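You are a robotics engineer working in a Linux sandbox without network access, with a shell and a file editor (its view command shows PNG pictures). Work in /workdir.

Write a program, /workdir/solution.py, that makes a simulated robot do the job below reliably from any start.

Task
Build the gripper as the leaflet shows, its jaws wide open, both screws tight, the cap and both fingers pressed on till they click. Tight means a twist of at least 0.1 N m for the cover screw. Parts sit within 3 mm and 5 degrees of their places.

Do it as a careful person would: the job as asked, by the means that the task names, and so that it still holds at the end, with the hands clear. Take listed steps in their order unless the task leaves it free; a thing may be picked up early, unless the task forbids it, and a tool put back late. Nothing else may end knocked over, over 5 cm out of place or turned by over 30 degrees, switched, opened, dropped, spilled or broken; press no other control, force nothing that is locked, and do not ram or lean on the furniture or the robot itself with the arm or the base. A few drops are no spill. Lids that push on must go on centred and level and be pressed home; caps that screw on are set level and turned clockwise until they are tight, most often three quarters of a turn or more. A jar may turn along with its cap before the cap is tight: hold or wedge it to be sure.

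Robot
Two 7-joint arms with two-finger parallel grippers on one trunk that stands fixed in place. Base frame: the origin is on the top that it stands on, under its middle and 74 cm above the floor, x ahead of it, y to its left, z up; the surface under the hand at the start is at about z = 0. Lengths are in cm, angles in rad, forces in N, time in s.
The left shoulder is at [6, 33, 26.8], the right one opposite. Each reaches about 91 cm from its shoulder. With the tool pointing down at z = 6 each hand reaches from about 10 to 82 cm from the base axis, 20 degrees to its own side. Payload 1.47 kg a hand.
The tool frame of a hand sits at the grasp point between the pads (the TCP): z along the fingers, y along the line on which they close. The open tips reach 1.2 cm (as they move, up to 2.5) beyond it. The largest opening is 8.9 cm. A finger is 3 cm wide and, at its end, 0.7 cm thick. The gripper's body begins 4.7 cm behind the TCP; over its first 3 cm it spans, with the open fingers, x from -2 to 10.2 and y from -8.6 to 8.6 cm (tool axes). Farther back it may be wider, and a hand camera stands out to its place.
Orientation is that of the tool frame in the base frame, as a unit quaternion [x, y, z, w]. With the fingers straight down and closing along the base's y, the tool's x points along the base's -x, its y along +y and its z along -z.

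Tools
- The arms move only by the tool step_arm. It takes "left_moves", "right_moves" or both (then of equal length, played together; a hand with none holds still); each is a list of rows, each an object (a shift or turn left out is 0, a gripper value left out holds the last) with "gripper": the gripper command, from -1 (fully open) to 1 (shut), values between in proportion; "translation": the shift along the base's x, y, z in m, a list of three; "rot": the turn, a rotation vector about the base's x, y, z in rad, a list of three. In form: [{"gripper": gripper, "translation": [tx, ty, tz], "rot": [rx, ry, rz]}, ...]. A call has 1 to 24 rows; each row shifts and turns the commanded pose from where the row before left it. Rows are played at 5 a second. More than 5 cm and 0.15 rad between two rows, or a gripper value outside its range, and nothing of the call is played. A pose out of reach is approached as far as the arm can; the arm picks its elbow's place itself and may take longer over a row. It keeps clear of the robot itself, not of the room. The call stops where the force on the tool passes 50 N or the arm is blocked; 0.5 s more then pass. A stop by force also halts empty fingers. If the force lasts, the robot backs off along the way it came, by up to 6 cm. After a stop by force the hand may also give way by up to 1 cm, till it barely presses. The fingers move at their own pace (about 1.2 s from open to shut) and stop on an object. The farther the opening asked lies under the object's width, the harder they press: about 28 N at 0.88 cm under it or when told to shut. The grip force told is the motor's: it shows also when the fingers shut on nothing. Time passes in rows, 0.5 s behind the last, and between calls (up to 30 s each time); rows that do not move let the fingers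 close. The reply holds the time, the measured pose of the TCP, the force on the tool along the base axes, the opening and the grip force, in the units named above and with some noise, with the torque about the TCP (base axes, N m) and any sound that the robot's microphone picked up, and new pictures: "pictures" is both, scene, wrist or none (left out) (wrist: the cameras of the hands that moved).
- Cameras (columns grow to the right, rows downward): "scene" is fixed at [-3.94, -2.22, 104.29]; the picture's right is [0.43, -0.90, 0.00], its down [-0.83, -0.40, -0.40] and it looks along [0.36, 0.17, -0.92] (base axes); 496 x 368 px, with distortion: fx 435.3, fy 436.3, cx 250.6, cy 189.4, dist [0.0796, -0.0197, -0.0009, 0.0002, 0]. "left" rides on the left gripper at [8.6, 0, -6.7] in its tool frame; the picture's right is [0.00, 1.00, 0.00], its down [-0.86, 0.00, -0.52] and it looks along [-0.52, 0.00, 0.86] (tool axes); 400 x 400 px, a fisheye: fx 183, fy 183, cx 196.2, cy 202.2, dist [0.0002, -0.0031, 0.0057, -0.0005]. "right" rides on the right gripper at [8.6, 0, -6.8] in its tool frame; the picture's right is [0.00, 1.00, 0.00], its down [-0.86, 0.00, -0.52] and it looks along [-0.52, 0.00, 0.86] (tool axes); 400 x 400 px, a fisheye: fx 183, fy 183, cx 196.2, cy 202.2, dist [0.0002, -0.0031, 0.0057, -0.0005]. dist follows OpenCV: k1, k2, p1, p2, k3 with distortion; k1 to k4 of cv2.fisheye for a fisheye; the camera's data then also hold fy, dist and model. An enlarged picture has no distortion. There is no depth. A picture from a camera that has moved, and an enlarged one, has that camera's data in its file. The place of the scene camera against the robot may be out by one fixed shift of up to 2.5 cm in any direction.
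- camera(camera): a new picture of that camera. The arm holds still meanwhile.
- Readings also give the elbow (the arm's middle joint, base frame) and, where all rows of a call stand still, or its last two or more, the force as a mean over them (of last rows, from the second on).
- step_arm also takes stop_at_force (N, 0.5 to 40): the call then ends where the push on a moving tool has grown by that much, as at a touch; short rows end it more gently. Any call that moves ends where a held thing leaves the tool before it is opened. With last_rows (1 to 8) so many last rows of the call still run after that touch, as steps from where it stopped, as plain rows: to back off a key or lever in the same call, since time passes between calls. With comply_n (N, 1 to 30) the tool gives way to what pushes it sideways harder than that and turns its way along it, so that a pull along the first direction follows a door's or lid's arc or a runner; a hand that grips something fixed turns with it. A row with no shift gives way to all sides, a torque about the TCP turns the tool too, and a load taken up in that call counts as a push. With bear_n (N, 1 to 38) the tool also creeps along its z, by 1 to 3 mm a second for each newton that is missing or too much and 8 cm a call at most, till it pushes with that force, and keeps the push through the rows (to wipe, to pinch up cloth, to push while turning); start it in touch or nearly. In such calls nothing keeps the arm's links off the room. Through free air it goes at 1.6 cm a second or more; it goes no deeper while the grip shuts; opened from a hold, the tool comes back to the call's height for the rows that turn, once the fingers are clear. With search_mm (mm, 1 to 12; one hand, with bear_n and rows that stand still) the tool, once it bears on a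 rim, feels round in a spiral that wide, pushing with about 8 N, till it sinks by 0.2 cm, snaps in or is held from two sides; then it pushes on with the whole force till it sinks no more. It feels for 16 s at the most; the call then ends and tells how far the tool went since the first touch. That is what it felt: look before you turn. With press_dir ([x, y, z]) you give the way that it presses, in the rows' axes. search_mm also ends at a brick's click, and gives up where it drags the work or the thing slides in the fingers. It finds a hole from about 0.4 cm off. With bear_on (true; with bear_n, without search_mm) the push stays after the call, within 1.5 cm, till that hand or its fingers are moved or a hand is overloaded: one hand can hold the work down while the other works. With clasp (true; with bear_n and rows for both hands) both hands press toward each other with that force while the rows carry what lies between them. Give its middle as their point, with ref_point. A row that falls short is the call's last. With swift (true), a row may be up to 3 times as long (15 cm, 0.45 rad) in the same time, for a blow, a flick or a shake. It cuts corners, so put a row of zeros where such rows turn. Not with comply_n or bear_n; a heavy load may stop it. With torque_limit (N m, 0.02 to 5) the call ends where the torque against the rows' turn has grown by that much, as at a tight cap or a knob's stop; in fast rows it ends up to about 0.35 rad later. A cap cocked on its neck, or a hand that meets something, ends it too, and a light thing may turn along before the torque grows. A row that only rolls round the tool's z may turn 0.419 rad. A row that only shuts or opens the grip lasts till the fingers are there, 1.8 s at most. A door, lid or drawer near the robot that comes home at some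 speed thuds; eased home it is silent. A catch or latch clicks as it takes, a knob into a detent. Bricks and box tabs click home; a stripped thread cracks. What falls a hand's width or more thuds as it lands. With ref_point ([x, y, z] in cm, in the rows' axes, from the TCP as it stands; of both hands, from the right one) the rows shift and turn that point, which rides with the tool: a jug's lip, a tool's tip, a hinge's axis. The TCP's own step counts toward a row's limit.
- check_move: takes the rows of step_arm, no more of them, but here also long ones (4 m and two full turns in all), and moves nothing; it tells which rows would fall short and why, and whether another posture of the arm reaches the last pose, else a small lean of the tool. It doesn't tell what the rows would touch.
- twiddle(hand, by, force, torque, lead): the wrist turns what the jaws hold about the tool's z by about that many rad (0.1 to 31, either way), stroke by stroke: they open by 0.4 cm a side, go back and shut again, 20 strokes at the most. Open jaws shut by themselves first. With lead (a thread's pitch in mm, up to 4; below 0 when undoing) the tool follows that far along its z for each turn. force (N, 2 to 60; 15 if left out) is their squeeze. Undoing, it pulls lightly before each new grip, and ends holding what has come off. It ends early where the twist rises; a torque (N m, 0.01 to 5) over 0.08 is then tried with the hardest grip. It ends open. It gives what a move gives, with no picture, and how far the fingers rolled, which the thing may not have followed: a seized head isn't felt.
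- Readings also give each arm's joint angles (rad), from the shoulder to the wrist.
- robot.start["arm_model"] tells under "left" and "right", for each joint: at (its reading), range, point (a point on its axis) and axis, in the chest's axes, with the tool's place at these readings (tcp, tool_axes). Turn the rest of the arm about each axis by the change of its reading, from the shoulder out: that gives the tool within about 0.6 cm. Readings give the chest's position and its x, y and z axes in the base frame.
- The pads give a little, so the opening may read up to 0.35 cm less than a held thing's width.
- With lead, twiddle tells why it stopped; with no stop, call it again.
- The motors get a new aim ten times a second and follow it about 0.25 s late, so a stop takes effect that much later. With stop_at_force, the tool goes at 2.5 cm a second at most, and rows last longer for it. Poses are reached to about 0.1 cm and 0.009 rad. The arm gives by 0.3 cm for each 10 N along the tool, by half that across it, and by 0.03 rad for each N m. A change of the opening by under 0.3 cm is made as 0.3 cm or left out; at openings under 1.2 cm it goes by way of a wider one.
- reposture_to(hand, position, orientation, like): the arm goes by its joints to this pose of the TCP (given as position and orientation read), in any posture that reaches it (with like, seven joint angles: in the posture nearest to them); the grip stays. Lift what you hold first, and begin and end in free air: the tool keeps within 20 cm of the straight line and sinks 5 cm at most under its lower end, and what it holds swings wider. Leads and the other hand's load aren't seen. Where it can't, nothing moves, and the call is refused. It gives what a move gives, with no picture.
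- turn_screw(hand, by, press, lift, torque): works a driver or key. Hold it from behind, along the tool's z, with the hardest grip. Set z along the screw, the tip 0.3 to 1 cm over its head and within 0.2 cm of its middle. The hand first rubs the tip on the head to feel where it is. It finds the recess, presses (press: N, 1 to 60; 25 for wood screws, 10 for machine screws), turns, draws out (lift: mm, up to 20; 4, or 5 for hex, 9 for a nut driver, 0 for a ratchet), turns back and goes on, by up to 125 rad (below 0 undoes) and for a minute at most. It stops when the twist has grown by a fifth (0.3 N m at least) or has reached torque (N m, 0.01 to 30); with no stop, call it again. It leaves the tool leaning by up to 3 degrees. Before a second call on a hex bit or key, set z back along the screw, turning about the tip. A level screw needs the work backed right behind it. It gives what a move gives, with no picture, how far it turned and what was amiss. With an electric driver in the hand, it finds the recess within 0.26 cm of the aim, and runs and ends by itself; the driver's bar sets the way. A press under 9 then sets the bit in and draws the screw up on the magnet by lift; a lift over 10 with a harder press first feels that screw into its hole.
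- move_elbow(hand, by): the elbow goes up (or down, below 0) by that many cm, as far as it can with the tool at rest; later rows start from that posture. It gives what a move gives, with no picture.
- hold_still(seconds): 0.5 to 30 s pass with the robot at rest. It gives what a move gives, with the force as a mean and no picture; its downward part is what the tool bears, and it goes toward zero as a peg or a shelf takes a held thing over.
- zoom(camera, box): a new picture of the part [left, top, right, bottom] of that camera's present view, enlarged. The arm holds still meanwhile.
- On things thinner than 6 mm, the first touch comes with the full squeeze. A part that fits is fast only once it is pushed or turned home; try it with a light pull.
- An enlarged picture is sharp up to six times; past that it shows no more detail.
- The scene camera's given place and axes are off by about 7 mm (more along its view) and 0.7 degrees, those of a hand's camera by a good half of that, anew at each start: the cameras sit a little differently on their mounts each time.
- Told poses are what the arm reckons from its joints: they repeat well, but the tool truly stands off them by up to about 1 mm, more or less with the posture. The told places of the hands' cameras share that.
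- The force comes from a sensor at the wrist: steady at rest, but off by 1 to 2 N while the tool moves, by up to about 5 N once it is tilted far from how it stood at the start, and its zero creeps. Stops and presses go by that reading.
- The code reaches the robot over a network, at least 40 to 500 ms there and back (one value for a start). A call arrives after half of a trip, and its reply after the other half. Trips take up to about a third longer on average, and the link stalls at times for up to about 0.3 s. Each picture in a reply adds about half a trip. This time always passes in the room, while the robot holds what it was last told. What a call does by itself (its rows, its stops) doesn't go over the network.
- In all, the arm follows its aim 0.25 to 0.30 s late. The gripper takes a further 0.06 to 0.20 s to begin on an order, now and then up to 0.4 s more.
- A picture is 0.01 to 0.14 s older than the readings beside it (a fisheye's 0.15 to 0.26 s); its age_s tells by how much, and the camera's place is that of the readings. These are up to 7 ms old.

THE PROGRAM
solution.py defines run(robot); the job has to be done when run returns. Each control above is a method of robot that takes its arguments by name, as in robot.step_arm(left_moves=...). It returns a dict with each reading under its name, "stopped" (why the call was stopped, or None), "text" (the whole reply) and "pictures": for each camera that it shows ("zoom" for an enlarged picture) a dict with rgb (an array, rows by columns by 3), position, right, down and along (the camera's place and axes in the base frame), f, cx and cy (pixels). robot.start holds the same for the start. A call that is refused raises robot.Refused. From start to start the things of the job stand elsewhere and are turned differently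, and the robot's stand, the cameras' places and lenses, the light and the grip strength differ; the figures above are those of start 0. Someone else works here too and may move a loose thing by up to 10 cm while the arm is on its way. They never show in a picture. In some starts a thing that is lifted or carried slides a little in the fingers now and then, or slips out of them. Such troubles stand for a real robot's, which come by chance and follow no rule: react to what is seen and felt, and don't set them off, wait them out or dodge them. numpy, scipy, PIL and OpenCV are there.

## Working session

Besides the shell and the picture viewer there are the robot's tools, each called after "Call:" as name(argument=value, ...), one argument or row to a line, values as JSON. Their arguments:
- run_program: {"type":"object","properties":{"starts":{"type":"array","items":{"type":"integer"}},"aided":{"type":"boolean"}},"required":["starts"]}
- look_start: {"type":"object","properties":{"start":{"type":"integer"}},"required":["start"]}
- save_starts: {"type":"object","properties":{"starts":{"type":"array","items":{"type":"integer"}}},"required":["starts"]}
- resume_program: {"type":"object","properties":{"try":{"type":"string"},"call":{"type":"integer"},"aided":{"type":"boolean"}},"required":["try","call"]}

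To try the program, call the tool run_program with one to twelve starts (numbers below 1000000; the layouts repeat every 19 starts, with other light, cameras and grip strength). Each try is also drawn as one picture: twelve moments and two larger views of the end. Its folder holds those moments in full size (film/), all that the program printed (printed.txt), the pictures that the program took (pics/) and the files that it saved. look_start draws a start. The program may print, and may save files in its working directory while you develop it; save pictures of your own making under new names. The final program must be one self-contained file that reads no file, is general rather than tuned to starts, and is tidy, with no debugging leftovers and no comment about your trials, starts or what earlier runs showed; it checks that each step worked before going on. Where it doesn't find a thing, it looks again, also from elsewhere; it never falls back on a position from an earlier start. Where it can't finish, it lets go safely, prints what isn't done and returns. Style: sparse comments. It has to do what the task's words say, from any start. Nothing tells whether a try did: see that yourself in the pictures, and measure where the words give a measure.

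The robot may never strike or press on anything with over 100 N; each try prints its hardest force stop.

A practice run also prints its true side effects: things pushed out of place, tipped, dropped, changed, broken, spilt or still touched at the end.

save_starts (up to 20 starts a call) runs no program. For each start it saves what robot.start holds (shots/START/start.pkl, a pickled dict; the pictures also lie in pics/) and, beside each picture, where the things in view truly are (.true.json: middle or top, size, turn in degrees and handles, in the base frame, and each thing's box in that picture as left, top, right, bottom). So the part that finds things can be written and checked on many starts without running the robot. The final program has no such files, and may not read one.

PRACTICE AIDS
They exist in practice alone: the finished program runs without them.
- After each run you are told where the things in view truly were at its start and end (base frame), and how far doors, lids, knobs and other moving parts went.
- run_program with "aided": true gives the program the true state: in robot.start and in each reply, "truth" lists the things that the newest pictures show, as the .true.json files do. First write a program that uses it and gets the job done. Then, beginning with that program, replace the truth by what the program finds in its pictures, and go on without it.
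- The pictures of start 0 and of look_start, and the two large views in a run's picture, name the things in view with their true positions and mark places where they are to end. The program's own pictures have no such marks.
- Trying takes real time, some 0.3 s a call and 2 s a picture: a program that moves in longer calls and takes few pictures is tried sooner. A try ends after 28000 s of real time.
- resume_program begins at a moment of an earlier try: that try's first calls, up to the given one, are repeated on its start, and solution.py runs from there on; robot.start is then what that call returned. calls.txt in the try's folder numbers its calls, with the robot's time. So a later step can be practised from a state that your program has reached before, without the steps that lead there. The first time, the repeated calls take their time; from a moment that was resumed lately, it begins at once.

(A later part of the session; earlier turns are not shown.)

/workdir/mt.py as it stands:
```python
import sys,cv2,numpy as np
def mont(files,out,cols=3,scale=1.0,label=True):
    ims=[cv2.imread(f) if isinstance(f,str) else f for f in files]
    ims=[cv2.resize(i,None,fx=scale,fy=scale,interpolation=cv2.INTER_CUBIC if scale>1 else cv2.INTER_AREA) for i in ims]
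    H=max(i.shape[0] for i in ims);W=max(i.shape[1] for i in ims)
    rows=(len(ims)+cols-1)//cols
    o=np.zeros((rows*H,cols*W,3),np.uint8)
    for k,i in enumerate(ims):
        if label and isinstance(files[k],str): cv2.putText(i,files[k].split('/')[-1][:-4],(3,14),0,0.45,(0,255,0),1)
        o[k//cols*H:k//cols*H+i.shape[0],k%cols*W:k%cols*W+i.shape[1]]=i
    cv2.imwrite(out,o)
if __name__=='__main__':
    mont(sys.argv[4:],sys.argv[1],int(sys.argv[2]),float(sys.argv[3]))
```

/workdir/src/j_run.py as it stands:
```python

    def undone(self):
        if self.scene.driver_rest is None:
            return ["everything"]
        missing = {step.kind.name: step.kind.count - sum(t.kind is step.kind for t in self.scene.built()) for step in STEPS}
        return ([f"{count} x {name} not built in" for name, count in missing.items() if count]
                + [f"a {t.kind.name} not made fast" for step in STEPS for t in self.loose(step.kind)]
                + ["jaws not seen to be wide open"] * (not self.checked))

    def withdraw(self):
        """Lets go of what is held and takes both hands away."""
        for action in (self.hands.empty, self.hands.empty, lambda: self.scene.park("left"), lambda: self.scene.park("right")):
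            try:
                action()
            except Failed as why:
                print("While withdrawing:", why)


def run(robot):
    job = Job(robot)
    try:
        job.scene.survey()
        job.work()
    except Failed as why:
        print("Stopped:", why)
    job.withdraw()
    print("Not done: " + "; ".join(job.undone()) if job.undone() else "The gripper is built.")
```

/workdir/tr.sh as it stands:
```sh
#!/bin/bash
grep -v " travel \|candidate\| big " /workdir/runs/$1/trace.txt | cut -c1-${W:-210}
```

```bash
cd /workdir; W=170 ./tr.sh 021_start4 | tail -60
```

```text
c93 v41 t144 cpu32 refused right [ 1.44  0.72 -0.17  1.36  0.13  1.06 -0.44] it found no way there; nothing moved
c93 v41 t144 cpu32 RETRY no clear way
c93 v41 t144 cpu32 checkpoint slide_93
c93 v41 t144 cpu32 refused right [ 1.36  0.5  -0.    1.67 -0.08  0.89  0.7 ] it found no way there; nothing moved
c93 v41 t144 cpu32 refused right [ 1.41  0.5  -0.07  1.67 -0.04  0.89  0.68] it found no way there; nothing moved
c93 v41 t144 cpu32 refused right [ 1.32  0.47  0.02  1.71 -0.05  0.86  0.31] it found no way there; nothing moved
c93 v41 t144 cpu32 refused right [ 1.27  0.47  0.04  1.72 -0.01  0.85 -0.08] it found no way there; nothing moved
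c96 v42 t148 cpu32 refused right [ 1.26  0.16  0.09  1.89 -0.14  0.93 -1.36] it found no way there; nothing moved
c97 v42 t150 cpu33 refused right [ 1.29  0.17  0.05  1.87 -0.15  0.93 -1.34] it found no way there; nothing moved
c103 v44 t157 cpu33 identify slide 0.81/94.8 0.81/94.8
c103 v44 t157 cpu33 inspect right slide 3 [ 21.86  30.1    0.92 -83.21   0.26] True [ 21.86  30.1    0.92 -83.2    0.15] low 0.90 0.81 0.91
c103 v44 t157 cpu34 pick right slide cost 0.49 grasp [  0.6   -0.     3.99 180.   180.  ] tool [ 21.94  29.49   4.9   96.8  179.85]
c105 v44 t161 cpu35 refused right [ 1.64  0.33 -0.35  1.87  0.18  0.74  1.78] it found no way there; nothing moved
c105 v44 t161 cpu36 RETRY no clear way
c105 v44 t161 cpu36 checkpoint slide_105
c121 v47 t188 cpu37 identify slide 0.80/98.9 0.80/98.9
c121 v47 t188 cpu37 inspect right slide 3 [ 21.85  30.09   0.82 -83.25   0.17] True [ 21.85  30.08   0.81 -83.24   0.09] low 0.80 0.80 0.91
c121 v47 t188 cpu37 pick right slide cost 0.42 grasp [  0.6   -0.     3.99 180.   180.  ] tool [ 21.93  29.48   4.8   96.76 179.91]
c123 v47 t192 cpu37 refused right [ 1.26  0.72  0.08  1.37 -0.06  1.06 -0.33] it found no way there; nothing moved
c123 v47 t192 cpu37 refused right [ 1.44  0.72 -0.17  1.37  0.13  1.06 -0.44] it found no way there; nothing moved
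c123 v47 t192 cpu37 RETRY no clear way
c123 v47 t192 cpu37 checkpoint slide_123
c123 v47 t192 cpu37 refused right [ 1.35  0.5  -0.    1.67 -0.08  0.89  0.7 ] it found no way there; nothing moved
c123 v47 t192 cpu37 refused right [ 1.41  0.5  -0.07  1.67 -0.04  0.89  0.68] it found no way there; nothing moved
c123 v47 t192 cpu37 refused right [ 1.32  0.47  0.02  1.71 -0.05  0.86  0.31] it found no way there; nothing moved
c123 v47 t192 cpu37 refused right [ 1.27  0.47  0.04  1.72 -0.01  0.85 -0.08] it found no way there; nothing moved
c126 v48 t197 cpu38 refused right [ 1.24  0.16  0.1   1.89 -0.15  0.93 -1.36] it found no way there; nothing moved
c127 v48 t199 cpu39 refused right [ 1.28  0.17  0.06  1.87 -0.15  0.93 -1.35] it found no way there; nothing moved
c133 v50 t206 cpu39 identify slide 0.80/92.9 0.80/93.1
c133 v50 t206 cpu39 inspect right slide 3 [ 21.88  30.14   0.94 -83.31   0.27] True [ 21.88  30.14   0.93 -83.3    0.16] low 0.92 0.80 0.90
c133 v50 t206 cpu40 pick right slide cost 0.49 grasp [  0.6   -0.     3.99 180.   180.  ] tool [ 21.95  29.53   4.92  96.7  179.84]
c135 v50 t210 cpu40 refused right [ 1.66  0.33 -0.37  1.86  0.18  0.74  1.78] it found no way there; nothing moved
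c135 v50 t210 cpu42 RETRY no clear way
c135 v50 t210 cpu42 checkpoint slide_135
c152 v53 t238 cpu43 identify slide 0.80/99.2 0.80/99.3
c152 v53 t238 cpu43 inspect right slide 3 [ 21.88  30.07   0.9  -83.06   0.09] True [ 21.89  30.08   0.89 -83.12   0.05] low 0.89 0.68 0.90
c152 v53 t238 cpu43 pick right slide cost 0.42 grasp [  0.6   -0.     3.99 180.   180.  ] tool [ 21.96  29.48   4.88  96.88 179.95]
c154 v53 t242 cpu43 refused right [ 1.26  0.72  0.08  1.36 -0.06  1.06 -0.34] it found no way there; nothing moved
c154 v53 t242 cpu43 refused right [ 1.44  0.72 -0.18  1.36  0.13  1.07 -0.44] it found no way there; nothing moved
c154 v53 t242 cpu43 RETRY no clear way
c154 v53 t242 cpu43 checkpoint slide_154
c154 v53 t242 cpu44 refused right [ 1.36  0.5  -0.01  1.67 -0.08  0.89  0.7 ] it found no way there; nothing moved
c154 v53 t242 cpu44 refused right [ 1.41  0.5  -0.07  1.67 -0.04  0.89  0.68] it found no way there; nothing moved
c154 v53 t242 cpu44 refused right [ 1.32  0.47  0.01  1.71 -0.05  0.86  0.31] it found no way there; nothing moved
c154 v53 t242 cpu44 refused right [ 1.27  0.47  0.04  1.72 -0.01  0.85 -0.09] it found no way there; nothing moved
c157 v54 t248 cpu44 refused right [ 1.28  0.16  0.07  1.89 -0.14  0.93 -1.36] it found no way there; nothing moved
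c158 v54 t249 cpu45 refused right [ 1.31  0.17  0.03  1.87 -0.15  0.93 -1.35] it found no way there; nothing moved
c164 v56 t256 cpu45 identify slide 0.81/94.2 0.81/94.2
c164 v56 t256 cpu45 inspect right slide 3 [ 21.87  30.11   0.91 -83.26   0.23] True [ 21.87  30.11   0.91 -83.24   0.15] low 0.89 0.81 0.91
c164 v56 t256 cpu46 pick right slide cost 0.49 grasp [  0.6   -0.     3.99 180.   180.  ] tool [ 21.94  29.5    4.9   96.76 179.85]
c166 v56 t260 cpu46 refused right [ 1.67  0.33 -0.38  1.86  0.19  0.75  1.77] it found no way there; nothing moved
c166 v56 t260 cpu48 RETRY no clear way
c166 v56 t260 cpu48 checkpoint slide_166
c166 v56 t260 cpu48 refused right [ 1.84  0.09 -0.57  1.91  0.12  0.82  2.96] it found no way there; nothing moved
c181 v59 t285 cpu49 identify slide 0.79/97.5 0.79/97.5
c181 v59 t285 cpu49 inspect right slide 3 [ 21.88  30.08   0.87 -83.23   0.21] True [ 21.89  30.08   0.87 -83.24   0.1 ] low 0.86 0.79 0.89
c181 v59 t285 cpu49 pick right slide cost 0.42 grasp [  0.6   -0.     3.99 180.   180.  ] tool [ 21.96  29.48   4.86  96.76 179.9 ]
c183 v59 t289 cpu49 refused right [ 1.27  0.72  0.08  1.36 -0.06  1.06 -0.34] it found no way there; nothing moved
c183 v59 t289 cpu49 refused right [ 1.44  0.72 -0.18  1.36  0.13  1.07 -0.44] it found no way there; nothing moved
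c183 v59 t289 cpu49 RETRY no clear way
```

```bash
cd /workdir && W=170 ./tr.sh 021_start0 | grep -v "  body\|reply step_arm\|identify" | tail -120
```

```text
c210 v78 t358 cpu52 closed right cover gap 5.80 width 5.80 [-0.6  0.2  1.2]
c216 v79 t365 cpu52 held [ 0.02 -0.04  0.    0.04  0.05  0.34] 0.88 85.36 1
c217 v80 t365 cpu53 compare [-0.02 -0.   -0.03  0.19 -0.05 -0.01] 0.86 0.86 78.91
c221 v82 t371 cpu53   along [77.38 48.64 60.96  1.35 -7.51 -9.1  -7.84]
c221 v82 t371 cpu53 compare [ 0.02  0.   -0.01  0.04  0.03 -0.01] 0.83 0.78 154.81
c224 v84 t375 cpu54 compare [-0.01 -0.03 -0.    0.06 -0.1  -0.01] 0.85 0.83 154.66
c226 v84 t382 cpu54   descent left 0.70 [-0.02 -0.05 -0.7   0.12  0.01  0.13] [ 0.1  0.  -1.4]
c227 v84 t400 cpu54   felt left 0.02 [ 0.09  0.08 -0.02  0.59 -0.04 -2.47] [ 2.  -0.5  6.8]
c232 v86 t405 cpu54 verify cover [-0.01 -0.    0.03  0.32 -0.06 -0.17] 0.87 0.87 body [32.13  8.32  0.03 80.43  0.31]
c233 v86 t408 cpu54 checkpoint screw_233
c244 v89 t423 cpu55 inspect right screw 3 [ 23.24   5.96   0.26 136.3   75.27] True [ 23.25   5.95   0.28 143.65  76.43] low 0.02 0.63 0.82
c244 v89 t423 cpu56 pick right screw cost 3.85 grasp [ -1.83   0.     2.99  -0.   105.  ] tool [ 21.25   7.42   2.76 143.65 178.57]
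c247 v90 t428 cpu56 last look [ 0.01 -0.01 -0.    0.01  0.01  0.42] 0.52 9.86
c249 v90 t433 cpu56 down [-0.02  0.02  0.04 -0.18 -0.09  0.03] [0.5 0.1 0.2]
c251 v90 t436 cpu56 closed right screw gap 1.07 width 1.09 [0.5 0.1 0.2]
c254 v90 t440 cpu56 refused right [ 0.69  0.15  0.06  2.31 -0.84 -0.16 -0.43] it found no way there; nothing moved
c257 v91 t444 cpu56 held [-0.04  0.04  0.06  0.11  1.24  0.37] 0.79 7.36 1
c258 v92 t444 cpu56 compare [ 0.04 -0.    0.02  0.03  0.83  0.1 ] 0.83 0.83 7.26
c262 v94 t449 cpu57   along [5.47 3.45 4.24 3.37 0.77 3.06 2.27]
c262 v94 t449 cpu57 compare [ 0.07 -0.04 -0.06  0.08  0.17  0.25] 0.80 0.79 11.66
c265 v96 t452 cpu57 compare [-0.02  0.03 -0.06  0.02 -0.94  0.06] 0.75 0.74 12.06
c267 v96 t458 cpu57   descent left 0.04 [-0.01 -0.04 -0.04 -0.05  0.19 -0.  ] [ 0.4  0.4 -0.3]
c272 v98 t462 cpu57 verify screw [ 0.01 -0.02 -0.14 -0.25 -1.33 -0.  ] 0.69 0.65 body [32.06  8.27  0.02 80.5   0.11]
c273 v98 t465 cpu57 checkpoint screw_273
c283 v101 t483 cpu59 inspect left screw 3 [ 40.73   5.5    0.18 -59.09  74.46] True [ 40.72   5.52   0.21 -50.72  76.41] low -0.04 0.63 0.90
c283 v101 t483 cpu59 pick left screw cost 4.05 grasp [ -1.83   0.     2.99  -0.   105.  ] tool [ 42.29   3.61   2.7  -50.71 178.59]
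c286 v102 t488 cpu59 last look [-0.02  0.01 -0.   -0.02 -0.02 -0.37] 0.61 9.86
c288 v102 t493 cpu59 down [ 0.    0.05 -0.02  0.19 -0.08  0.26] [ 0.1 -0.2  1. ]
c290 v102 t496 cpu59 closed left screw gap 1.07 width 1.09 [ 0.2 -0.1  0.8]
c294 v102 t502 cpu59 refused left [-0.02 -0.    0.04  2.42 -1.24 -0.55  0.26] it found no way there; nothing moved
c299 v103 t510 cpu59 held [-0.03  0.1   0.12  0.22  1.25  0.75] 0.78 6.51 1
c300 v104 t510 cpu60 compare [-0.05 -0.01  0.03 -0.03 -0.33 -0.1 ] 0.79 0.79 6.66
c305 v106 t518 cpu60   along [5.44 2.9  4.44 3.35 1.83 3.35 1.66]
c305 v106 t518 cpu60 compare [ 0.09 -0.   -0.05 -0.06  0.36 -0.22] 0.78 0.78 12.11
c308 v108 t522 cpu60 compare [ 0.08  0.   -0.11  0.18 -0.19  0.63] 0.72 0.66 11.21
c310 v108 t527 cpu60   descent left -0.02 [ 0.02 -0.    0.02 -0.01  0.01  0.  ] [0.4 0.5 1. ]
c315 v110 t531 cpu61 verify screw [ 0.    0.03 -0.15  0.8   0.77 -0.  ] 0.78 0.75 body [31.91  8.23  0.03 80.59  0.04]
c317 v110 t537 cpu61 checkpoint tightening_317
c327 v113 t553 cpu62 inspect right screwdriver 3 [ 44.17 -26.86   1.28 168.82  85.76] True [ 44.17 -26.91   1.5   89.25  87.07] low 0.71 0.68 1.00
c327 v113 t553 cpu65 pick right screwdriver cost 1.46 grasp [ -1.79   0.    13.8  151.12  90.  ] tool [ 44.35 -13.22   3.99  89.25 177.07]
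c330 v114 t562 cpu65 last look [ 0.02  0.02 -0.    0.08 -0.   -0.04] 0.74 46.66
c332 v114 t567 cpu65 down [ 0.01  0.05  0.05 -0.09  0.02 -0.1 ] [0.1 0.  0.3]
c334 v114 t570 cpu65 closed right screwdriver gap 3.28 width 3.18 [0.1 0.3 0.5]
c338 v115 t575 cpu66 held [ 0.03 -0.15  0.09 -0.02 -1.21  1.11] 0.74 17.61 1
c347 v118 t588 cpu66 handover [-0.3  -0.44 -0.1   0.48  0.19 -0.77] 0.42 86.41
c347 v118 t588 cpu66 RETRY the screwdriver is not seen in the other hand
c352 v119 t597 cpu66 held [ 0.    0.09 -0.06 -0.01  1.86 -0.62] 0.84 17.21 1
c357 v119 t608 cpu66 checkpoint tightening_357
c364 v122 t617 cpu67 inspect right screwdriver 3 [ 44.33 -26.99   1.38  58.03  86.89] True [ 44.33 -27.01   1.43  90.16  87.07] low 0.64 0.72 1.00
c364 v122 t617 cpu69 pick right screwdriver cost 1.80 grasp [ -1.79   0.    13.8  151.12  90.  ] tool [ 44.29 -13.32   3.92  90.16 177.07]
c369 v123 t628 cpu69 last look [ 0.04 -0.05  0.    0.16  0.    0.24] 0.76 46.66
c371 v123 t633 cpu69 down [ 0.02  0.02 -0.02 -0.09  0.24 -0.15] [0.1 0.1 0.2]
c373 v123 t636 cpu69 closed right screwdriver gap 3.28 width 3.18 [0.  0.3 1. ]
c377 v124 t642 cpu70 held [-0.06 -0.04  0.   -0.02 -3.85  0.37] 0.83 16.89 1
c386 v127 t653 cpu70 handover [-0.31 -0.63  0.12 -0.91  0.1  -0.06] 0.34 81.61
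c386 v127 t653 cpu70 RETRY the screwdriver is not seen in the other hand
c392 v128 t665 cpu70 held [-0.01  0.01 -0.08  0.    2.7  -0.07] 0.78 15.85 1
c397 v128 t676 cpu70 checkpoint tightening_397
c404 v131 t685 cpu71 inspect right screwdriver 3 [ 44.27 -26.79   1.42 171.54  86.81] True [ 44.27 -26.79   1.47  90.86  87.1 ] low 0.67 0.72 1.00
c404 v131 t685 cpu74 pick right screwdriver cost 1.71 grasp [ -1.79   0.    13.8  151.12  90.  ] tool [ 44.06 -13.1    3.96  90.87 177.1 ]
c409 v132 t696 cpu74 last look [ 0.06 -0.1   0.02  0.3   0.01  0.25] 0.74 47.86
c411 v132 t701 cpu74 down [-0.01 -0.   -0.02 -0.12 -0.02 -0.31] [ 0.2 -0.1  0.4]
c413 v132 t704 cpu74 closed right screwdriver gap 3.25 width 3.18 [-0.6  0.4  0.5]
c417 v133 t710 cpu75 held [ 0.53 -0.11  0.    0.01  1.52  0.25] 0.66 17.45 36
c426 v136 t723 cpu75 handover [-0.02  0.14 -0.43  0.08  0.2  -0.09] 0.60 75.46
c431 v136 t734 cpu75 closed left screwdriver gap 3.36 width 3.18 [1.1 1.2 2.1]
c434 v136 t740 cpu75 refused left [ 0.86 -0.37  0.07  2.35 -0.85  0.79 -0.87] it found no way there; nothing moved
c434 v136 t740 cpu75 refused left [ 0.96 -0.37 -0.01  2.35 -0.87  0.79 -0.85] it found no way there; nothing moved
c441 v137 t753 cpu75 held [ 0.19  0.18  0.09  0.23  0.44 -0.  ] 0.95 16.49 1
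c442 v138 t753 cpu75 compare [ 0.03  0.04  0.02 -0.06  0.63  0.  ] 0.93 0.93 16.65
c447 v140 t762 cpu76   along [21.11 21.   18.48 15.25 14.25 12.09 11.74]
c447 v140 t762 cpu76 compare [-0.36 -0.07  0.18 -0.16 -1.36 -0.  ] 0.82 0.77 42.89
c450 v142 t766 cpu77   along [14.01 13.88 13.99 13.16 11.18 11.07 10.56]
c450 v142 t766 cpu77 compare [-0.01  0.   -0.11 -0.18 -0.59 -0.  ] 0.80 0.73 29.61
c455 v144 t773 cpu77 compare [0.03 0.04 0.11 0.11 0.3  0.  ] 0.79 0.74 30.73
c456 v144 t775 cpu77 driver in tool [ -0.09   0.06  19.05 179.86 179.45] sunk 0.04 q7 -2.65
c457 v144 t837 cpu77   reply turn_screw {'turned': 12.305}
c463 v146 t841 cpu78   along [13.48 13.34 11.76 12.55 11.61 10.49  8.41]
c463 v146 t841 cpu78 compare [-0.19  0.04 -0.07  0.   -0.52 -0.  ] 0.80 0.73 28.65
c463 v146 t841 cpu78 height [-6.   -0.02  5.83 23.12  0.16] [0.62 0.64 0.8  0.5 ]
c466 v148 t844 cpu78   along [13.92 13.62 11.23 12.56  9.95 11.52  9.59]
c466 v148 t844 cpu78 compare [-0.05  0.04  0.06 -0.48 -0.54 -0.01] 0.81 0.75 28.89
c471 v150 t852 cpu79 compare [-0.    0.01  0.08  0.06  0.26  0.  ] 0.81 0.74 30.25
c472 v150 t854 cpu79 driver in tool [ -0.33   0.14  19.05 179.85 178.63] sunk 0.07 q7 -2.37
c473 v150 t899 cpu79   reply turn_screw {'stopped': 'the twist has grown', 'turned': 11.345}
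c477 v150 t910 cpu79 RETRY fell short
c481 v150 t921 cpu81 refused left [ 0.75  0.18  0.28  1.09  2.21 -0.65  2.48] it found no way there; nothing moved
c481 v150 t921 cpu81 refused left [ 0.71  0.23  0.32  1.22  2.3  -0.72  2.29] it found no way there; nothing moved
c481 v150 t921 cpu81 refused left [ 0.85  0.11  0.09  1.54  2.03 -0.31  1.97] it found no way there; nothing moved
c481 v150 t921 cpu81 refused left [ 0.6   0.23  0.42  1.22  2.32 -0.69  2.29] it found no way there; nothing moved
c481 v150 t921 cpu81 RETRY no clear way
c482 v150 t925 cpu82 refused left [ 0.94  0.33  0.31  1.07  2.6  -1.27  2.08] it found no way there; nothing moved
c482 v150 t925 cpu82 refused left [ 0.93  0.33  0.32  1.07  2.59 -1.27  2.08] it found no way there; nothing moved
c482 v150 t925 cpu82 refused left [ 0.87  0.33  0.39  1.07  2.59 -1.27  2.09] it found no way there; nothing moved
c484 v150 t933 cpu82 refused left [ 0.09 -0.41  0.88  2.52 -0.13  0.15  2.7 ] it found no way there; nothing moved
c484 v150 t933 cpu82 RETRY no clear way
c487 v151 t941 cpu84 held [ 0.07 -0.13  0.04 -1.04 -2.61 -0.06] 0.92 6.01 1
c496 v154 t955 cpu84 handover [-0.12 -0.31  0.43  0.91  0.12 -1.14] 0.61 154.06
c501 v154 t966 cpu84 closed right screwdriver gap 3.25 width 3.18 [-0.4  0.3  0.4]
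c507 v155 t976 cpu85 held [-0.46  0.23 -2.4  -0.26 15.23 -1.53] 0.77 17.37 6
c512 v155 t986 cpu85 checkpoint tightening_512
c519 v158 t996 cpu86 inspect right screwdriver 3 [ 45.24 -27.16   1.49  18.63  86.89] True [ 45.23 -27.16   1.52  92.42  87.13] low 0.72 0.69 1.00
c530 v161 t1020 cpu90 inspect left screwdriver 3 [ 45.19 -27.22   1.84 132.95  88.26] True [ 45.28 -27.2    1.67  93.51  87.23] low 0.83 0.65 1.00
c530 v161 t1020 cpu93 pick left screwdriver cost 1.09 grasp [-1.79  0.   13.8  -0.   90.  ] tool [ 44.44 -13.53   4.12 -86.48 177.23]
c533 v162 t1026 cpu93 last look [ 0.09 -0.06 -0.   -0.08 -0.01  0.46] 0.70 53.41
c535 v162 t1032 cpu93 down [-0.02  0.02 -0.01  0.07  0.07 -0.01] [0.3 0.4 1. ]
c537 v162 t1035 cpu93 closed left screwdriver gap 3.28 width 3.18 [0.8 0.8 1.5]
c543 v163 t1044 cpu94 held [ -0.84  -0.03   2.74  -0.01 -10.66   0.12] 0.70 20.49 36
c552 v166 t1059 cpu94 handover [0.04 0.25 0.2  0.94 0.02 0.08] 0.37 87.46
c552 v166 t1059 cpu94 RETRY the screwdriver is not seen in the other hand
c558 v167 t1071 cpu94 held [ 0.08  0.05  0.11  0.1   1.28 -0.6 ] 0.79 20.57 1
c563 v167 t1081 cpu94 checkpoint tightening_563
c572 v170 t1097 cpu96 inspect right screwdriver 3 [ 44.98 -27.25   1.09 112.6   84.73] True [ 44.98 -27.33   1.53  89.83  87.04] low 0.75 0.63 1.00
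c584 v173 t1125 cpu99 inspect left screwdriver 3 [ 44.81 -27.18   1.2   25.99  85.25] True [ 44.86 -27.19   1.56  90.12  86.94] low 0.81 0.66 1.00
c584 v173 t1125 cpu102 pick left screwdriver cost 1.22 grasp [-1.79  0.   13.8  -0.   90.  ] tool [ 44.84 -13.5    4.09 -89.89 176.94]
c587 v174 t1132 cpu102 last look [-0.03 -0.22 -0.01 -0.17  0.   -0.24] 0.74 52.96
c589 v174 t1137 cpu102 down [ 0.01 -0.03 -0.04  0.1   0.24  0.21] [0.2 1.1 1.5]
c591 v174 t1140 cpu102 closed left screwdriver gap 3.25 width 3.18 [0.3 1.4 1.7]
c595 v174 t1146 cpu103   reply reposture_to {'stopped': 'stopped (left hand): the held thing left the tool; the commanded pose is now the measured one'}
c595 v174 t1146 cpu103 RETRY a thing left the jaws
```

```bash
cd /workdir && cat off.py dev.py fits.py; grep -n "== c47[3-9] \|== c48[0-1] " -A14 runs/021_start0/replies.txt | grep -v "orientation\|torque\|chest\|elbow\|right_\|finger_" | cut -c1-330 | head -70
```

```text
from dev import *
class Fake:
    class Refused(Exception): pass
    def __init__(s): s.start=None
def load(run,name):
    return restore(Fake(),'/workdir/runs/%s/check_%s.pkl'%(run,name))
import glob,pickle,os,json
for _f in sorted(glob.glob('/workdir/src/*.py')):
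    exec(compile(open(_f).read(),_f,'exec'))
from mt import mont
np.set_printoptions(precision=3,suppress=True,linewidth=170)
def draw(view,items,scale=2,gam=0.7,screens=(),r=14):
    im=cv2.resize(view.rgb[...,::-1],None,fx=scale,fy=scale,interpolation=cv2.INTER_CUBIC)
    im=(255*(im/255.)**gam).astype(np.uint8)
    pts,tan,_=Model(list(items),np.eye(4),[1]*6).outline(view,list(screens)) if items else ([],0,0)
    if not len(pts): return im
    px,n=view.normals(pts,tan)
    miss,st,_=view.nearest_edges(px,n,0.8,2.0)
    for p,m,s in zip(px,miss,st):
        q=((p+0.5)*scale-0.5)*16
        cv2.circle(im,(int(q[0]),int(q[1])),r,(0,255,0) if s>0.5 and abs(m)<1.3 else (255,0,255),-1,cv2.LINE_AA,4)
    return im
def trace(*a): print(*[("%.2f" % x if isinstance(x, float) else x) for x in a])
def loadview(d,n,mount=None):
    m=pickle.load(open(f'{d}/views/{n:03d}.pkl','rb')); T=m['told']
    v=View(dict(rgb=cv2.imread(f'{d}/views/{n:03d}.jpg')[...,::-1].copy(),f=m['f'],cx=m['centre'][0],cy=m['centre'][1],position=T[:3,3],right=T[:3,0],down=T[:3,1],along=T[:3,2]),m['mount'] if mount is None else mount[m['hand']])
    v.hand=m['hand']; v.tools=m['tools'] if 'tools' in m else [(m['tool'],m['gap'])]
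    v.screens=ROBOT+[s for T,g in v.tools for s in hand_screens(T,g)]
    return v
def truth(i):
    seen={}
    for c in ['scene','left','right']:
        for t in json.load(open(f'/workdir/shots/{i%19}/pics/000_{c}.true.json'))['things']: seen[(t['name'],tuple(t['centre']))]=t
    return list(seen.values())
def show(T): return np.r_[T[:3,3],np.degrees(heading(T[:3,0])),np.degrees(angle_between(T[:3,2],Z))].round(2)
def loadall(d,mount=None): return [loadview(d,int(os.path.basename(f)[:3]),mount) for f in sorted(glob.glob(d+'/views/*.pkl'))]
def mosaic(views,s=4,z=0):
    xs=np.arange(80,-8,-1/s); ys=np.arange(80,-80,-1/s); YY,XX=np.meshgrid(ys,xs); P=np.dstack([XX,YY,0*XX+z])
    best=np.full(XX.shape,1e9); out=np.zeros(XX.shape+(3,),np.uint8)
    for v in views:
        uv=v.project(P).astype(np.float32); d=np.abs(uv-200).max(2); m=(d<best)&(d<200); best[m]=d[m]
        out[m]=cv2.remap(cv2.GaussianBlur(v.rgb,(0,0),0.3*12/s)[...,::-1],uv,None,cv2.INTER_LINEAR)[m]
    return out
# fits.py rundir [name|-] [first view] [last view] : overlays of saved fits
from dev import *
import sys
d=sys.argv[1]; name=sys.argv[2] if len(sys.argv)>2 else '-'; lo=int(sys.argv[3]) if len(sys.argv)>3 else 0; hi=int(sys.argv[4]) if len(sys.argv)>4 else 9999
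K={k.name:k for k in list(globals().values()) if isinstance(k,Kind)}
f=open(d+'/fits.pkl','rb'); ims=[]
sc=float(os.environ.get('S',1.25))
while True:
    try: r=pickle.load(f)
    except EOFError: break
    if name!='-' and r['name'] not in name.split(','): continue
    for n,drift in r['views']:
        if lo<=n<=hi:
            v=loadview(d,n); v.drift=drift
            im=draw(v,[] if os.environ.get('RAW') else [(K[k].shape,T) for m in r['models'] for k,T in m],sc,r=int(os.environ.get('R',11)))
            cv2.putText(im,'%d %s %s'%(n,r['name'],v.hand),(3,16),0,0.55,(0,255,255),1,cv2.LINE_AA); ims.append(im)
print(len(ims))
mont(ims[:int(os.environ.get('N',12))],'v/a.png',int(os.environ.get('C',4)),1)
6991-time: 899.4
6992-left_position: [30.99, 2.33, 25.96]
6994-left_wrist_force: [0.2, 0.3, 2.1]
6998-left_joint angles: [0.096, 0.407, 1.077, 1.658, 2.766, -1.307, -0.429]
--
7012:== c474 step_arm {'left_moves': "3 x {'translation': [0.0, 0.0, 0.0027], 'rot': [0.0, 0.0, 0.0]}"}
7013-time: 900.8
7014-left_position: [31.0, 2.36, 26.75]
7016-left_wrist_force: [0.4, 0.8, 0.4]
7020-left_joint angles: [0.094, 0.403, 1.082, 1.639, 2.77, -1.328, -0.435]
--
7033:== c475 step_arm {'left_moves': "21 x {'translation': [-0.0001, -0.0001, 0.0006], 'rot': [-0.0003, -0.0005, 0.1298]}"}
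7034-time: 905.8
7035-left_position: [30.94, 2.07, 27.94]
7037-left_wrist_force: [0.6, 0.9, 0.3]
7041-left_joint angles: [0.463, 0.276, 0.545, 1.588, 2.998, -1.316, 2.08]
--
7054:== c476 step_arm {'left_moves': "6 x {'translation': [0.0004, 0.0001, 0.0], 'rot': [0.0, 0.0, 0.1098]}"}
7055-time: 907.9
7056-left_position: [31.08, 2.14, 27.96]
7058-left_wrist_force: [0.5, 0.9, 0.4]
7062-left_joint angles: [0.539, 0.267, 0.44, 1.585, 3.026, -1.316, 2.712]
--
7075:== c477 step_arm {'left_moves': "5 x {'translation': [0.0003, 0.0003, 0.0], 'rot': [0.0, 0.0, 0.1279]}"}
7076-time: 909.5
7077-left_position: [31.32, 2.28, 27.94]
7079-left_wrist_force: [0.1, 1.0, 0.2]
7083-left_joint angles: [0.579, 0.264, 0.382, 1.583, 3.042, -1.314, 3.072]
7085-left hand out of reach, approached as far as the arm can: row 4 (row 4: joint 5, 7 at its end (1 is at the shoulder); short by 0.1 cm and 0.122 rad)
--
7097:== c478 step_arm {'left_moves': '8 x {}'}
7098-time: 912.0
7099-left_position: [31.32, 2.28, 27.95]
7101-left_wrist_force: [0.2, 1.0, 0.3]
7102-left_mean force: [0.11, 0.98, 0.22]
7106-left_joint angles: [0.579, 0.264, 0.382, 1.583, 3.042, -1.316, 3.072]
--
7121-time: 914.7
7122-left_position: [31.32, 2.29, 27.95]
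7124-left_wrist_force: [0.2, 1.0, 0.3]
7128-left_joint angles: [0.578, 0.264, 0.382, 1.583, 3.042, -1.316, 3.072]
--
7141-time: 917.3
7142-left_position: [31.32, 2.28, 27.95]
7144-left_wrist_force: [0.2, 1.0, 0.4]
7148-left_joint angles: [0.579, 0.264, 0.382, 1.583, 3.042, -1.316, 3.072]
--
7161-time: 921.3
7162-left_position: [35.3, -6.05, 49.52]
7164-left_wrist_force: [0.1, 0.7, 0.2]
7168-left_joint angles: [0.785, 0.469, 0.459, 0.6, 2.793, -1.599, 2.962]
```

```bash
cd /workdir && W=170 ./tr.sh 021_start1 | grep  "RETRY\|handover\|held\|pick\|verify\|felt\|descent\|refused\|NO POSE\|closed" | tail -90
```

```text
c88 v41 t120 cpu29 pick left slide cost 0.70 grasp [ -0.     0.46   4.33  90.   165.  ] tool [ 27.95  41.23   5.25   1.94 165.07]
c95 v42 t132 cpu29 closed left slide gap 1.01 width 1.00 [-0.4 -0.1  0.1]
c101 v43 t140 cpu29 held [-0.03 -0.07  0.08 -0.11 -0.19 -0.36] 0.83 57.11 1
c114 v48 t156 cpu30   descent left 0.06 [-0.04  0.   -0.06  0.12  0.14 -0.16] [-0.5 -0.3  0.6]
c119 v50 t160 cpu31 verify slide [-0.05 -0.03  0.04 -0.14  0.15 -0.1 ] 0.80 0.74 body [31.66  7.52  0.01 94.97  0.16]
c135 v53 t187 cpu32 pick right slide cost 0.44 grasp [  0.6   -0.     3.99 180.   180.  ] tool [ 46.69  -0.92   4.06 105.39 179.85]
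c144 v54 t203 cpu32 closed right slide gap 1.01 width 1.00 [-0.2  0.1  0.4]
c152 v55 t214 cpu32 held [ 0.07 -0.01  0.07  0.63 -0.34  0.41] 0.81 26.41 1
c162 v60 t227 cpu33   descent left 0.06 [-0.02  0.05 -0.06  0.02 -0.01 -0.13] [0.3 0.  1.3]
c167 v62 t230 cpu33 verify slide [-0.03  0.01  0.04  0.27  0.12  0.58] 0.87 0.83 body [31.68  7.46  0.03 95.03  0.12]
c178 v65 t250 cpu36 pick left pinion cost 0.76 grasp [ -0.    0.    3.9 180.  180. ] tool [ 43.15  11.01   3.93  -6.57 179.91]
c185 v66 t262 cpu36 closed left pinion gap 1.19 width 1.20 [ 0.  -0.4  0.4]
c189 v67 t266 cpu36 held [-0.03 -0.01 -0.01 -0.07  1.38 -0.1 ] 0.70 25.21 1
c200 v72 t284 cpu37   descent left 0.11 [-0.01  0.05 -0.11 -0.15 -0.17 -0.06] [-0.2  0.   1. ]
c205 v74 t288 cpu37 verify pinion [-0.04 -0.01  0.05 -0.47  0.36 -0.76] 0.71 0.68 body [31.73  7.58  0.07 95.08  0.18]
c217 v77 t306 cpu39 pick right cover cost 3.75 grasp [ -0.     0.     2.32 180.   180.  ] tool [ 35.35 -18.47   3.18  89.92 179.89]
c224 v78 t319 cpu39 closed right cover gap 5.80 width 5.80 [-0.9  0.   1.2]
c232 v79 t330 cpu39 held [ 0.11  0.03  0.01  0.19 -0.26  0.19] 0.89 85.06 1
c242 v84 t344 cpu40   descent left 0.66 [ 0.   -0.02 -0.66 -0.16 -0.04 -0.06] [-0.2  0.4 -0.9]
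c243 v84 t361 cpu40   felt left -0.04 [ 0.03  0.12  0.04 -0.3  -0.53 -0.38] [0.4 1.9 4.4]
c248 v86 t366 cpu40 verify cover [-0.04 -0.    0.05  0.2  -0.04 -0.23] 0.87 0.86 body [31.67  7.41  0.08 95.79  0.35]
c259 v89 t380 cpu42 pick right screw cost 4.02 grasp [ -1.83   0.     2.99  -0.   105.  ] tool [ 39.12  -2.44   2.74  -2.1  178.54]
c269 v90 t395 cpu42 closed right screw gap 1.08 width 1.09 [-0.8  0.1  0.2]
c277 v91 t406 cpu42 held [-0.13 -0.01  0.1  -0.05  1.21 -0.16] 0.82 6.76 1
c287 v96 t416 cpu43   descent left 0.04 [ 0.01 -0.01 -0.04 -0.16 -0.21  0.  ] [-0.4  0.3  0.5]
c292 v98 t420 cpu44 verify screw [-0.04  0.01 -0.12  0.82 -0.14 -0.  ] 0.82 0.79 body [31.76  7.46  0.05 95.6   0.08]
c316 v104 t455 cpu47 pick left screw cost 4.16 grasp [ -1.83   0.     2.99  -0.   105.  ] tool [ 23.43   2.18   2.71 -41.81 178.56]
c323 v105 t466 cpu47 closed left screw gap 1.08 width 1.09 [-0.4  0.1  0.4]
c331 v106 t476 cpu47 held [-0.02  0.17  0.09  0.2   2.51  0.65] 0.77 6.46 1
c341 v111 t487 cpu48   descent left 0.02 [ 0.01  0.03 -0.02 -0.33  0.13  0.  ] [ 0.8 -0.8  0. ]
c346 v113 t491 cpu49 verify screw [-0.02 -0.01 -0.12  0.16  0.24  0.  ] 0.76 0.72 body [31.56  7.42  0.01 96.12  0.05]
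c369 v119 t533 cpu57 pick left screwdriver cost 1.43 grasp [ -1.79   0.    13.8  151.12  90.  ] tool [ 44.33 -18.08   3.98  89.28 176.98]
c376 v120 t547 cpu57 closed left screwdriver gap 3.31 width 3.18 [0.1 0.5 1.2]
c381 v121 t554 cpu58 held [0.01 0.04 0.   0.03 4.31 0.49] 0.84 9.61 1
c389 v124 t563 cpu58 handover [ 0.08 -0.24 -0.04 -0.48 -0.26 -0.11] 0.25 89.71
c389 v124 t563 cpu58 RETRY the screwdriver is not seen in the other hand
c394 v125 t572 cpu58 held [-0.02  0.03 -0.02  0.05 -0.93  0.82] 0.58 14.41 36
c421 v131 t618 cpu66 pick left screwdriver cost 1.05 grasp [-1.39  0.   13.8  -0.   90.  ] tool [ 43.98 -18.13   3.83 -87.89 177.04]
c429 v132 t634 cpu67 closed left screwdriver gap 3.24 width 3.18 [-1.6  1.1  4.3]
c434 v133 t643 cpu67 held [ -0.33  -0.2    2.7    0.06 -12.26  -0.57] 0.70 18.33 2
c444 v136 t656 cpu67 handover [-0.08 -0.05  0.05  1.45  0.29  0.03] 0.28 77.26
c444 v136 t656 cpu67 RETRY the screwdriver is not seen in the other hand
c449 v137 t666 cpu67 held [-0.06  0.    0.02  0.12 -0.48 -0.54] 0.69 18.65 1
c477 v143 t714 cpu75 pick left screwdriver cost 1.05 grasp [ -1.79   0.    13.8  151.12  90.  ] tool [ 44.7  -18.26   4.14  91.26 177.11]
c484 v144 t726 cpu75 closed left screwdriver gap 3.31 width 3.18 [-0.4  0.   0.8]
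c490 v145 t735 cpu76 held [ 0.57 -0.04 -0.4   0.02  2.83  0.35] 0.77 12.57 31
c499 v148 t747 cpu76 handover [ 0.   -0.28 -0.26  0.18  0.16  0.28] 0.19 85.51
c499 v148 t747 cpu76 RETRY the screwdriver is not seen in the other hand
c505 v149 t758 cpu77 held [ 0.01 -0.03  0.5  -0.07  2.   -0.83] 0.52 8.97 36
c535 v155 t807 cpu84 pick left screwdriver cost 1.65 grasp [ -1.79   0.    13.8  151.12  90.  ] tool [ 44.6  -18.76   3.9   89.52 176.92]
c542 v156 t821 cpu84 closed left screwdriver gap 3.28 width 3.18 [-0.8  0.4  3.4]
c547 v157 t829 cpu85 held [-0.04  0.14  0.    0.01 -5.21 -0.11] 0.78 19.05 1
c556 v160 t838 cpu85 handover [-0.34  0.55 -0.28 -0.79  0.1   0.14] 0.38 95.56
c556 v160 t838 cpu85 RETRY the screwdriver is not seen in the other hand
c561 v161 t848 cpu85 held [ 0.11  0.04  0.11  0.02  2.92 -0.5 ] 0.76 17.37 1
c589 v167 t897 cpu93 pick left screwdriver cost 1.21 grasp [-1.79  0.   13.8  -0.   90.  ] tool [ 44.17 -18.1    4.17 -88.96 176.94]
c598 v168 t914 cpu93 closed left screwdriver gap 3.28 width 3.18 [-0.3  0.2  1. ]
c603 v169 t921 cpu93 held [ -0.36   0.04   2.69  -0.04 -12.54   0.33] 0.79 18.81 2
c613 v172 t933 cpu93 handover [ 0.22 -0.07  0.08  0.61 -0.14  0.1 ] 0.22 81.16
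c613 v172 t933 cpu93 RETRY the screwdriver is not seen in the other hand
c620 v173 t945 cpu94 held [-0.19 -0.06  0.15  0.09  0.68 -0.44] 0.76 19.13 1
c637 v176 t971 cpu97 pick right screwdriver cost 1.14 grasp [-1.79  0.   13.8  -0.   90.  ] tool [ 44.5  -18.22   4.11 -87.89 177.38]
c644 v177 t985 cpu97 closed right screwdriver gap 3.28 width 3.18 [-0.5  0.6  0.1]
c648 v178 t989 cpu98 held [ -0.76   0.03   3.2    0.01 -12.57  -0.1 ] 0.75 18.49 5
c658 v181 t1002 cpu98 handover [-0.04 -0.36  0.27 -1.75 -0.08  0.18] 0.32 84.01
c658 v181 t1002 cpu98 RETRY the screwdriver is not seen in the other hand
c663 v182 t1011 cpu98 held [-1.06 -0.03  2.58  0.02 -5.86 -0.08] 0.82 20.57 2
c686 v188 t1047 cpu106 pick left screwdriver cost 1.35 grasp [ -1.39   0.    13.8  151.12  90.  ] tool [ 44.1  -18.75   3.81  93.25 176.93]
c697 v189 t1070 cpu106 closed left screwdriver gap 3.31 width 3.18 [1.8 0.1 3.2]
c705 v190 t1082 cpu107 held [-0.08  0.01 -0.1   0.04 -4.5  -0.52] 0.66 18.73 36
c714 v193 t1094 cpu107 handover [ 0.1   0.55 -1.41 -1.67 -2.19 -0.91] 0.45 106.81
c714 v193 t1094 cpu107 RETRY the screwdriver is not seen in the other hand
c722 v194 t1106 cpu107 held [ 0.08 -0.05  0.59 -0.01  2.53  0.41] 0.70 17.21 4
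```

```bash
cd /workdir && S=0.9 C=4 N=12 python3 fits.py runs/021_start1 held,handover 121 148
```

```text
Traceback (most recent call last):
  File "/workdir/fits.py", line 2, in <module>
    from dev import *
  File "/workdir/dev.py", line 3, in <module>
    exec(compile(open(_f).read(),_f,'exec'))
         ~~~~~~~^^^^^^^^^^^^^^^^^^^^^^^^^^^
  File "/workdir/src/j_run.py", line 2
    def undone(self):
IndentationError: unexpected indent
```

View /workdir/v/a.png

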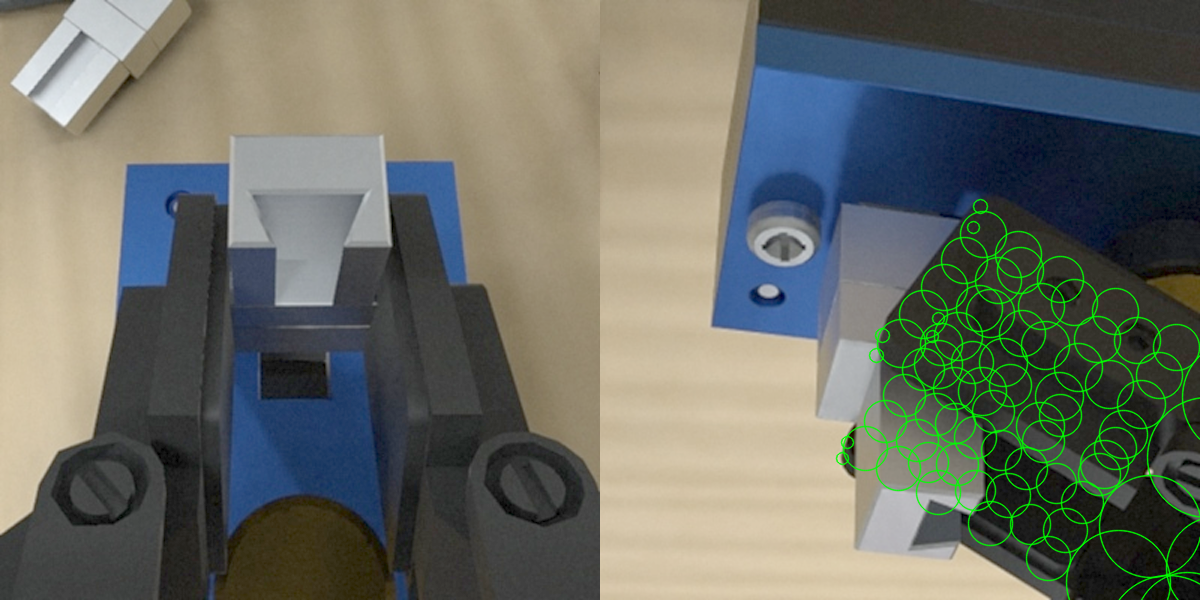

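```bash
cd /workdir && cat src/j_run.py >> src/i_job.py && rm src/j_run.py && S=0.9 C=4 N=12 python3 fits.py runs/021_start1 held,handover 121 148
```

```text
14
```

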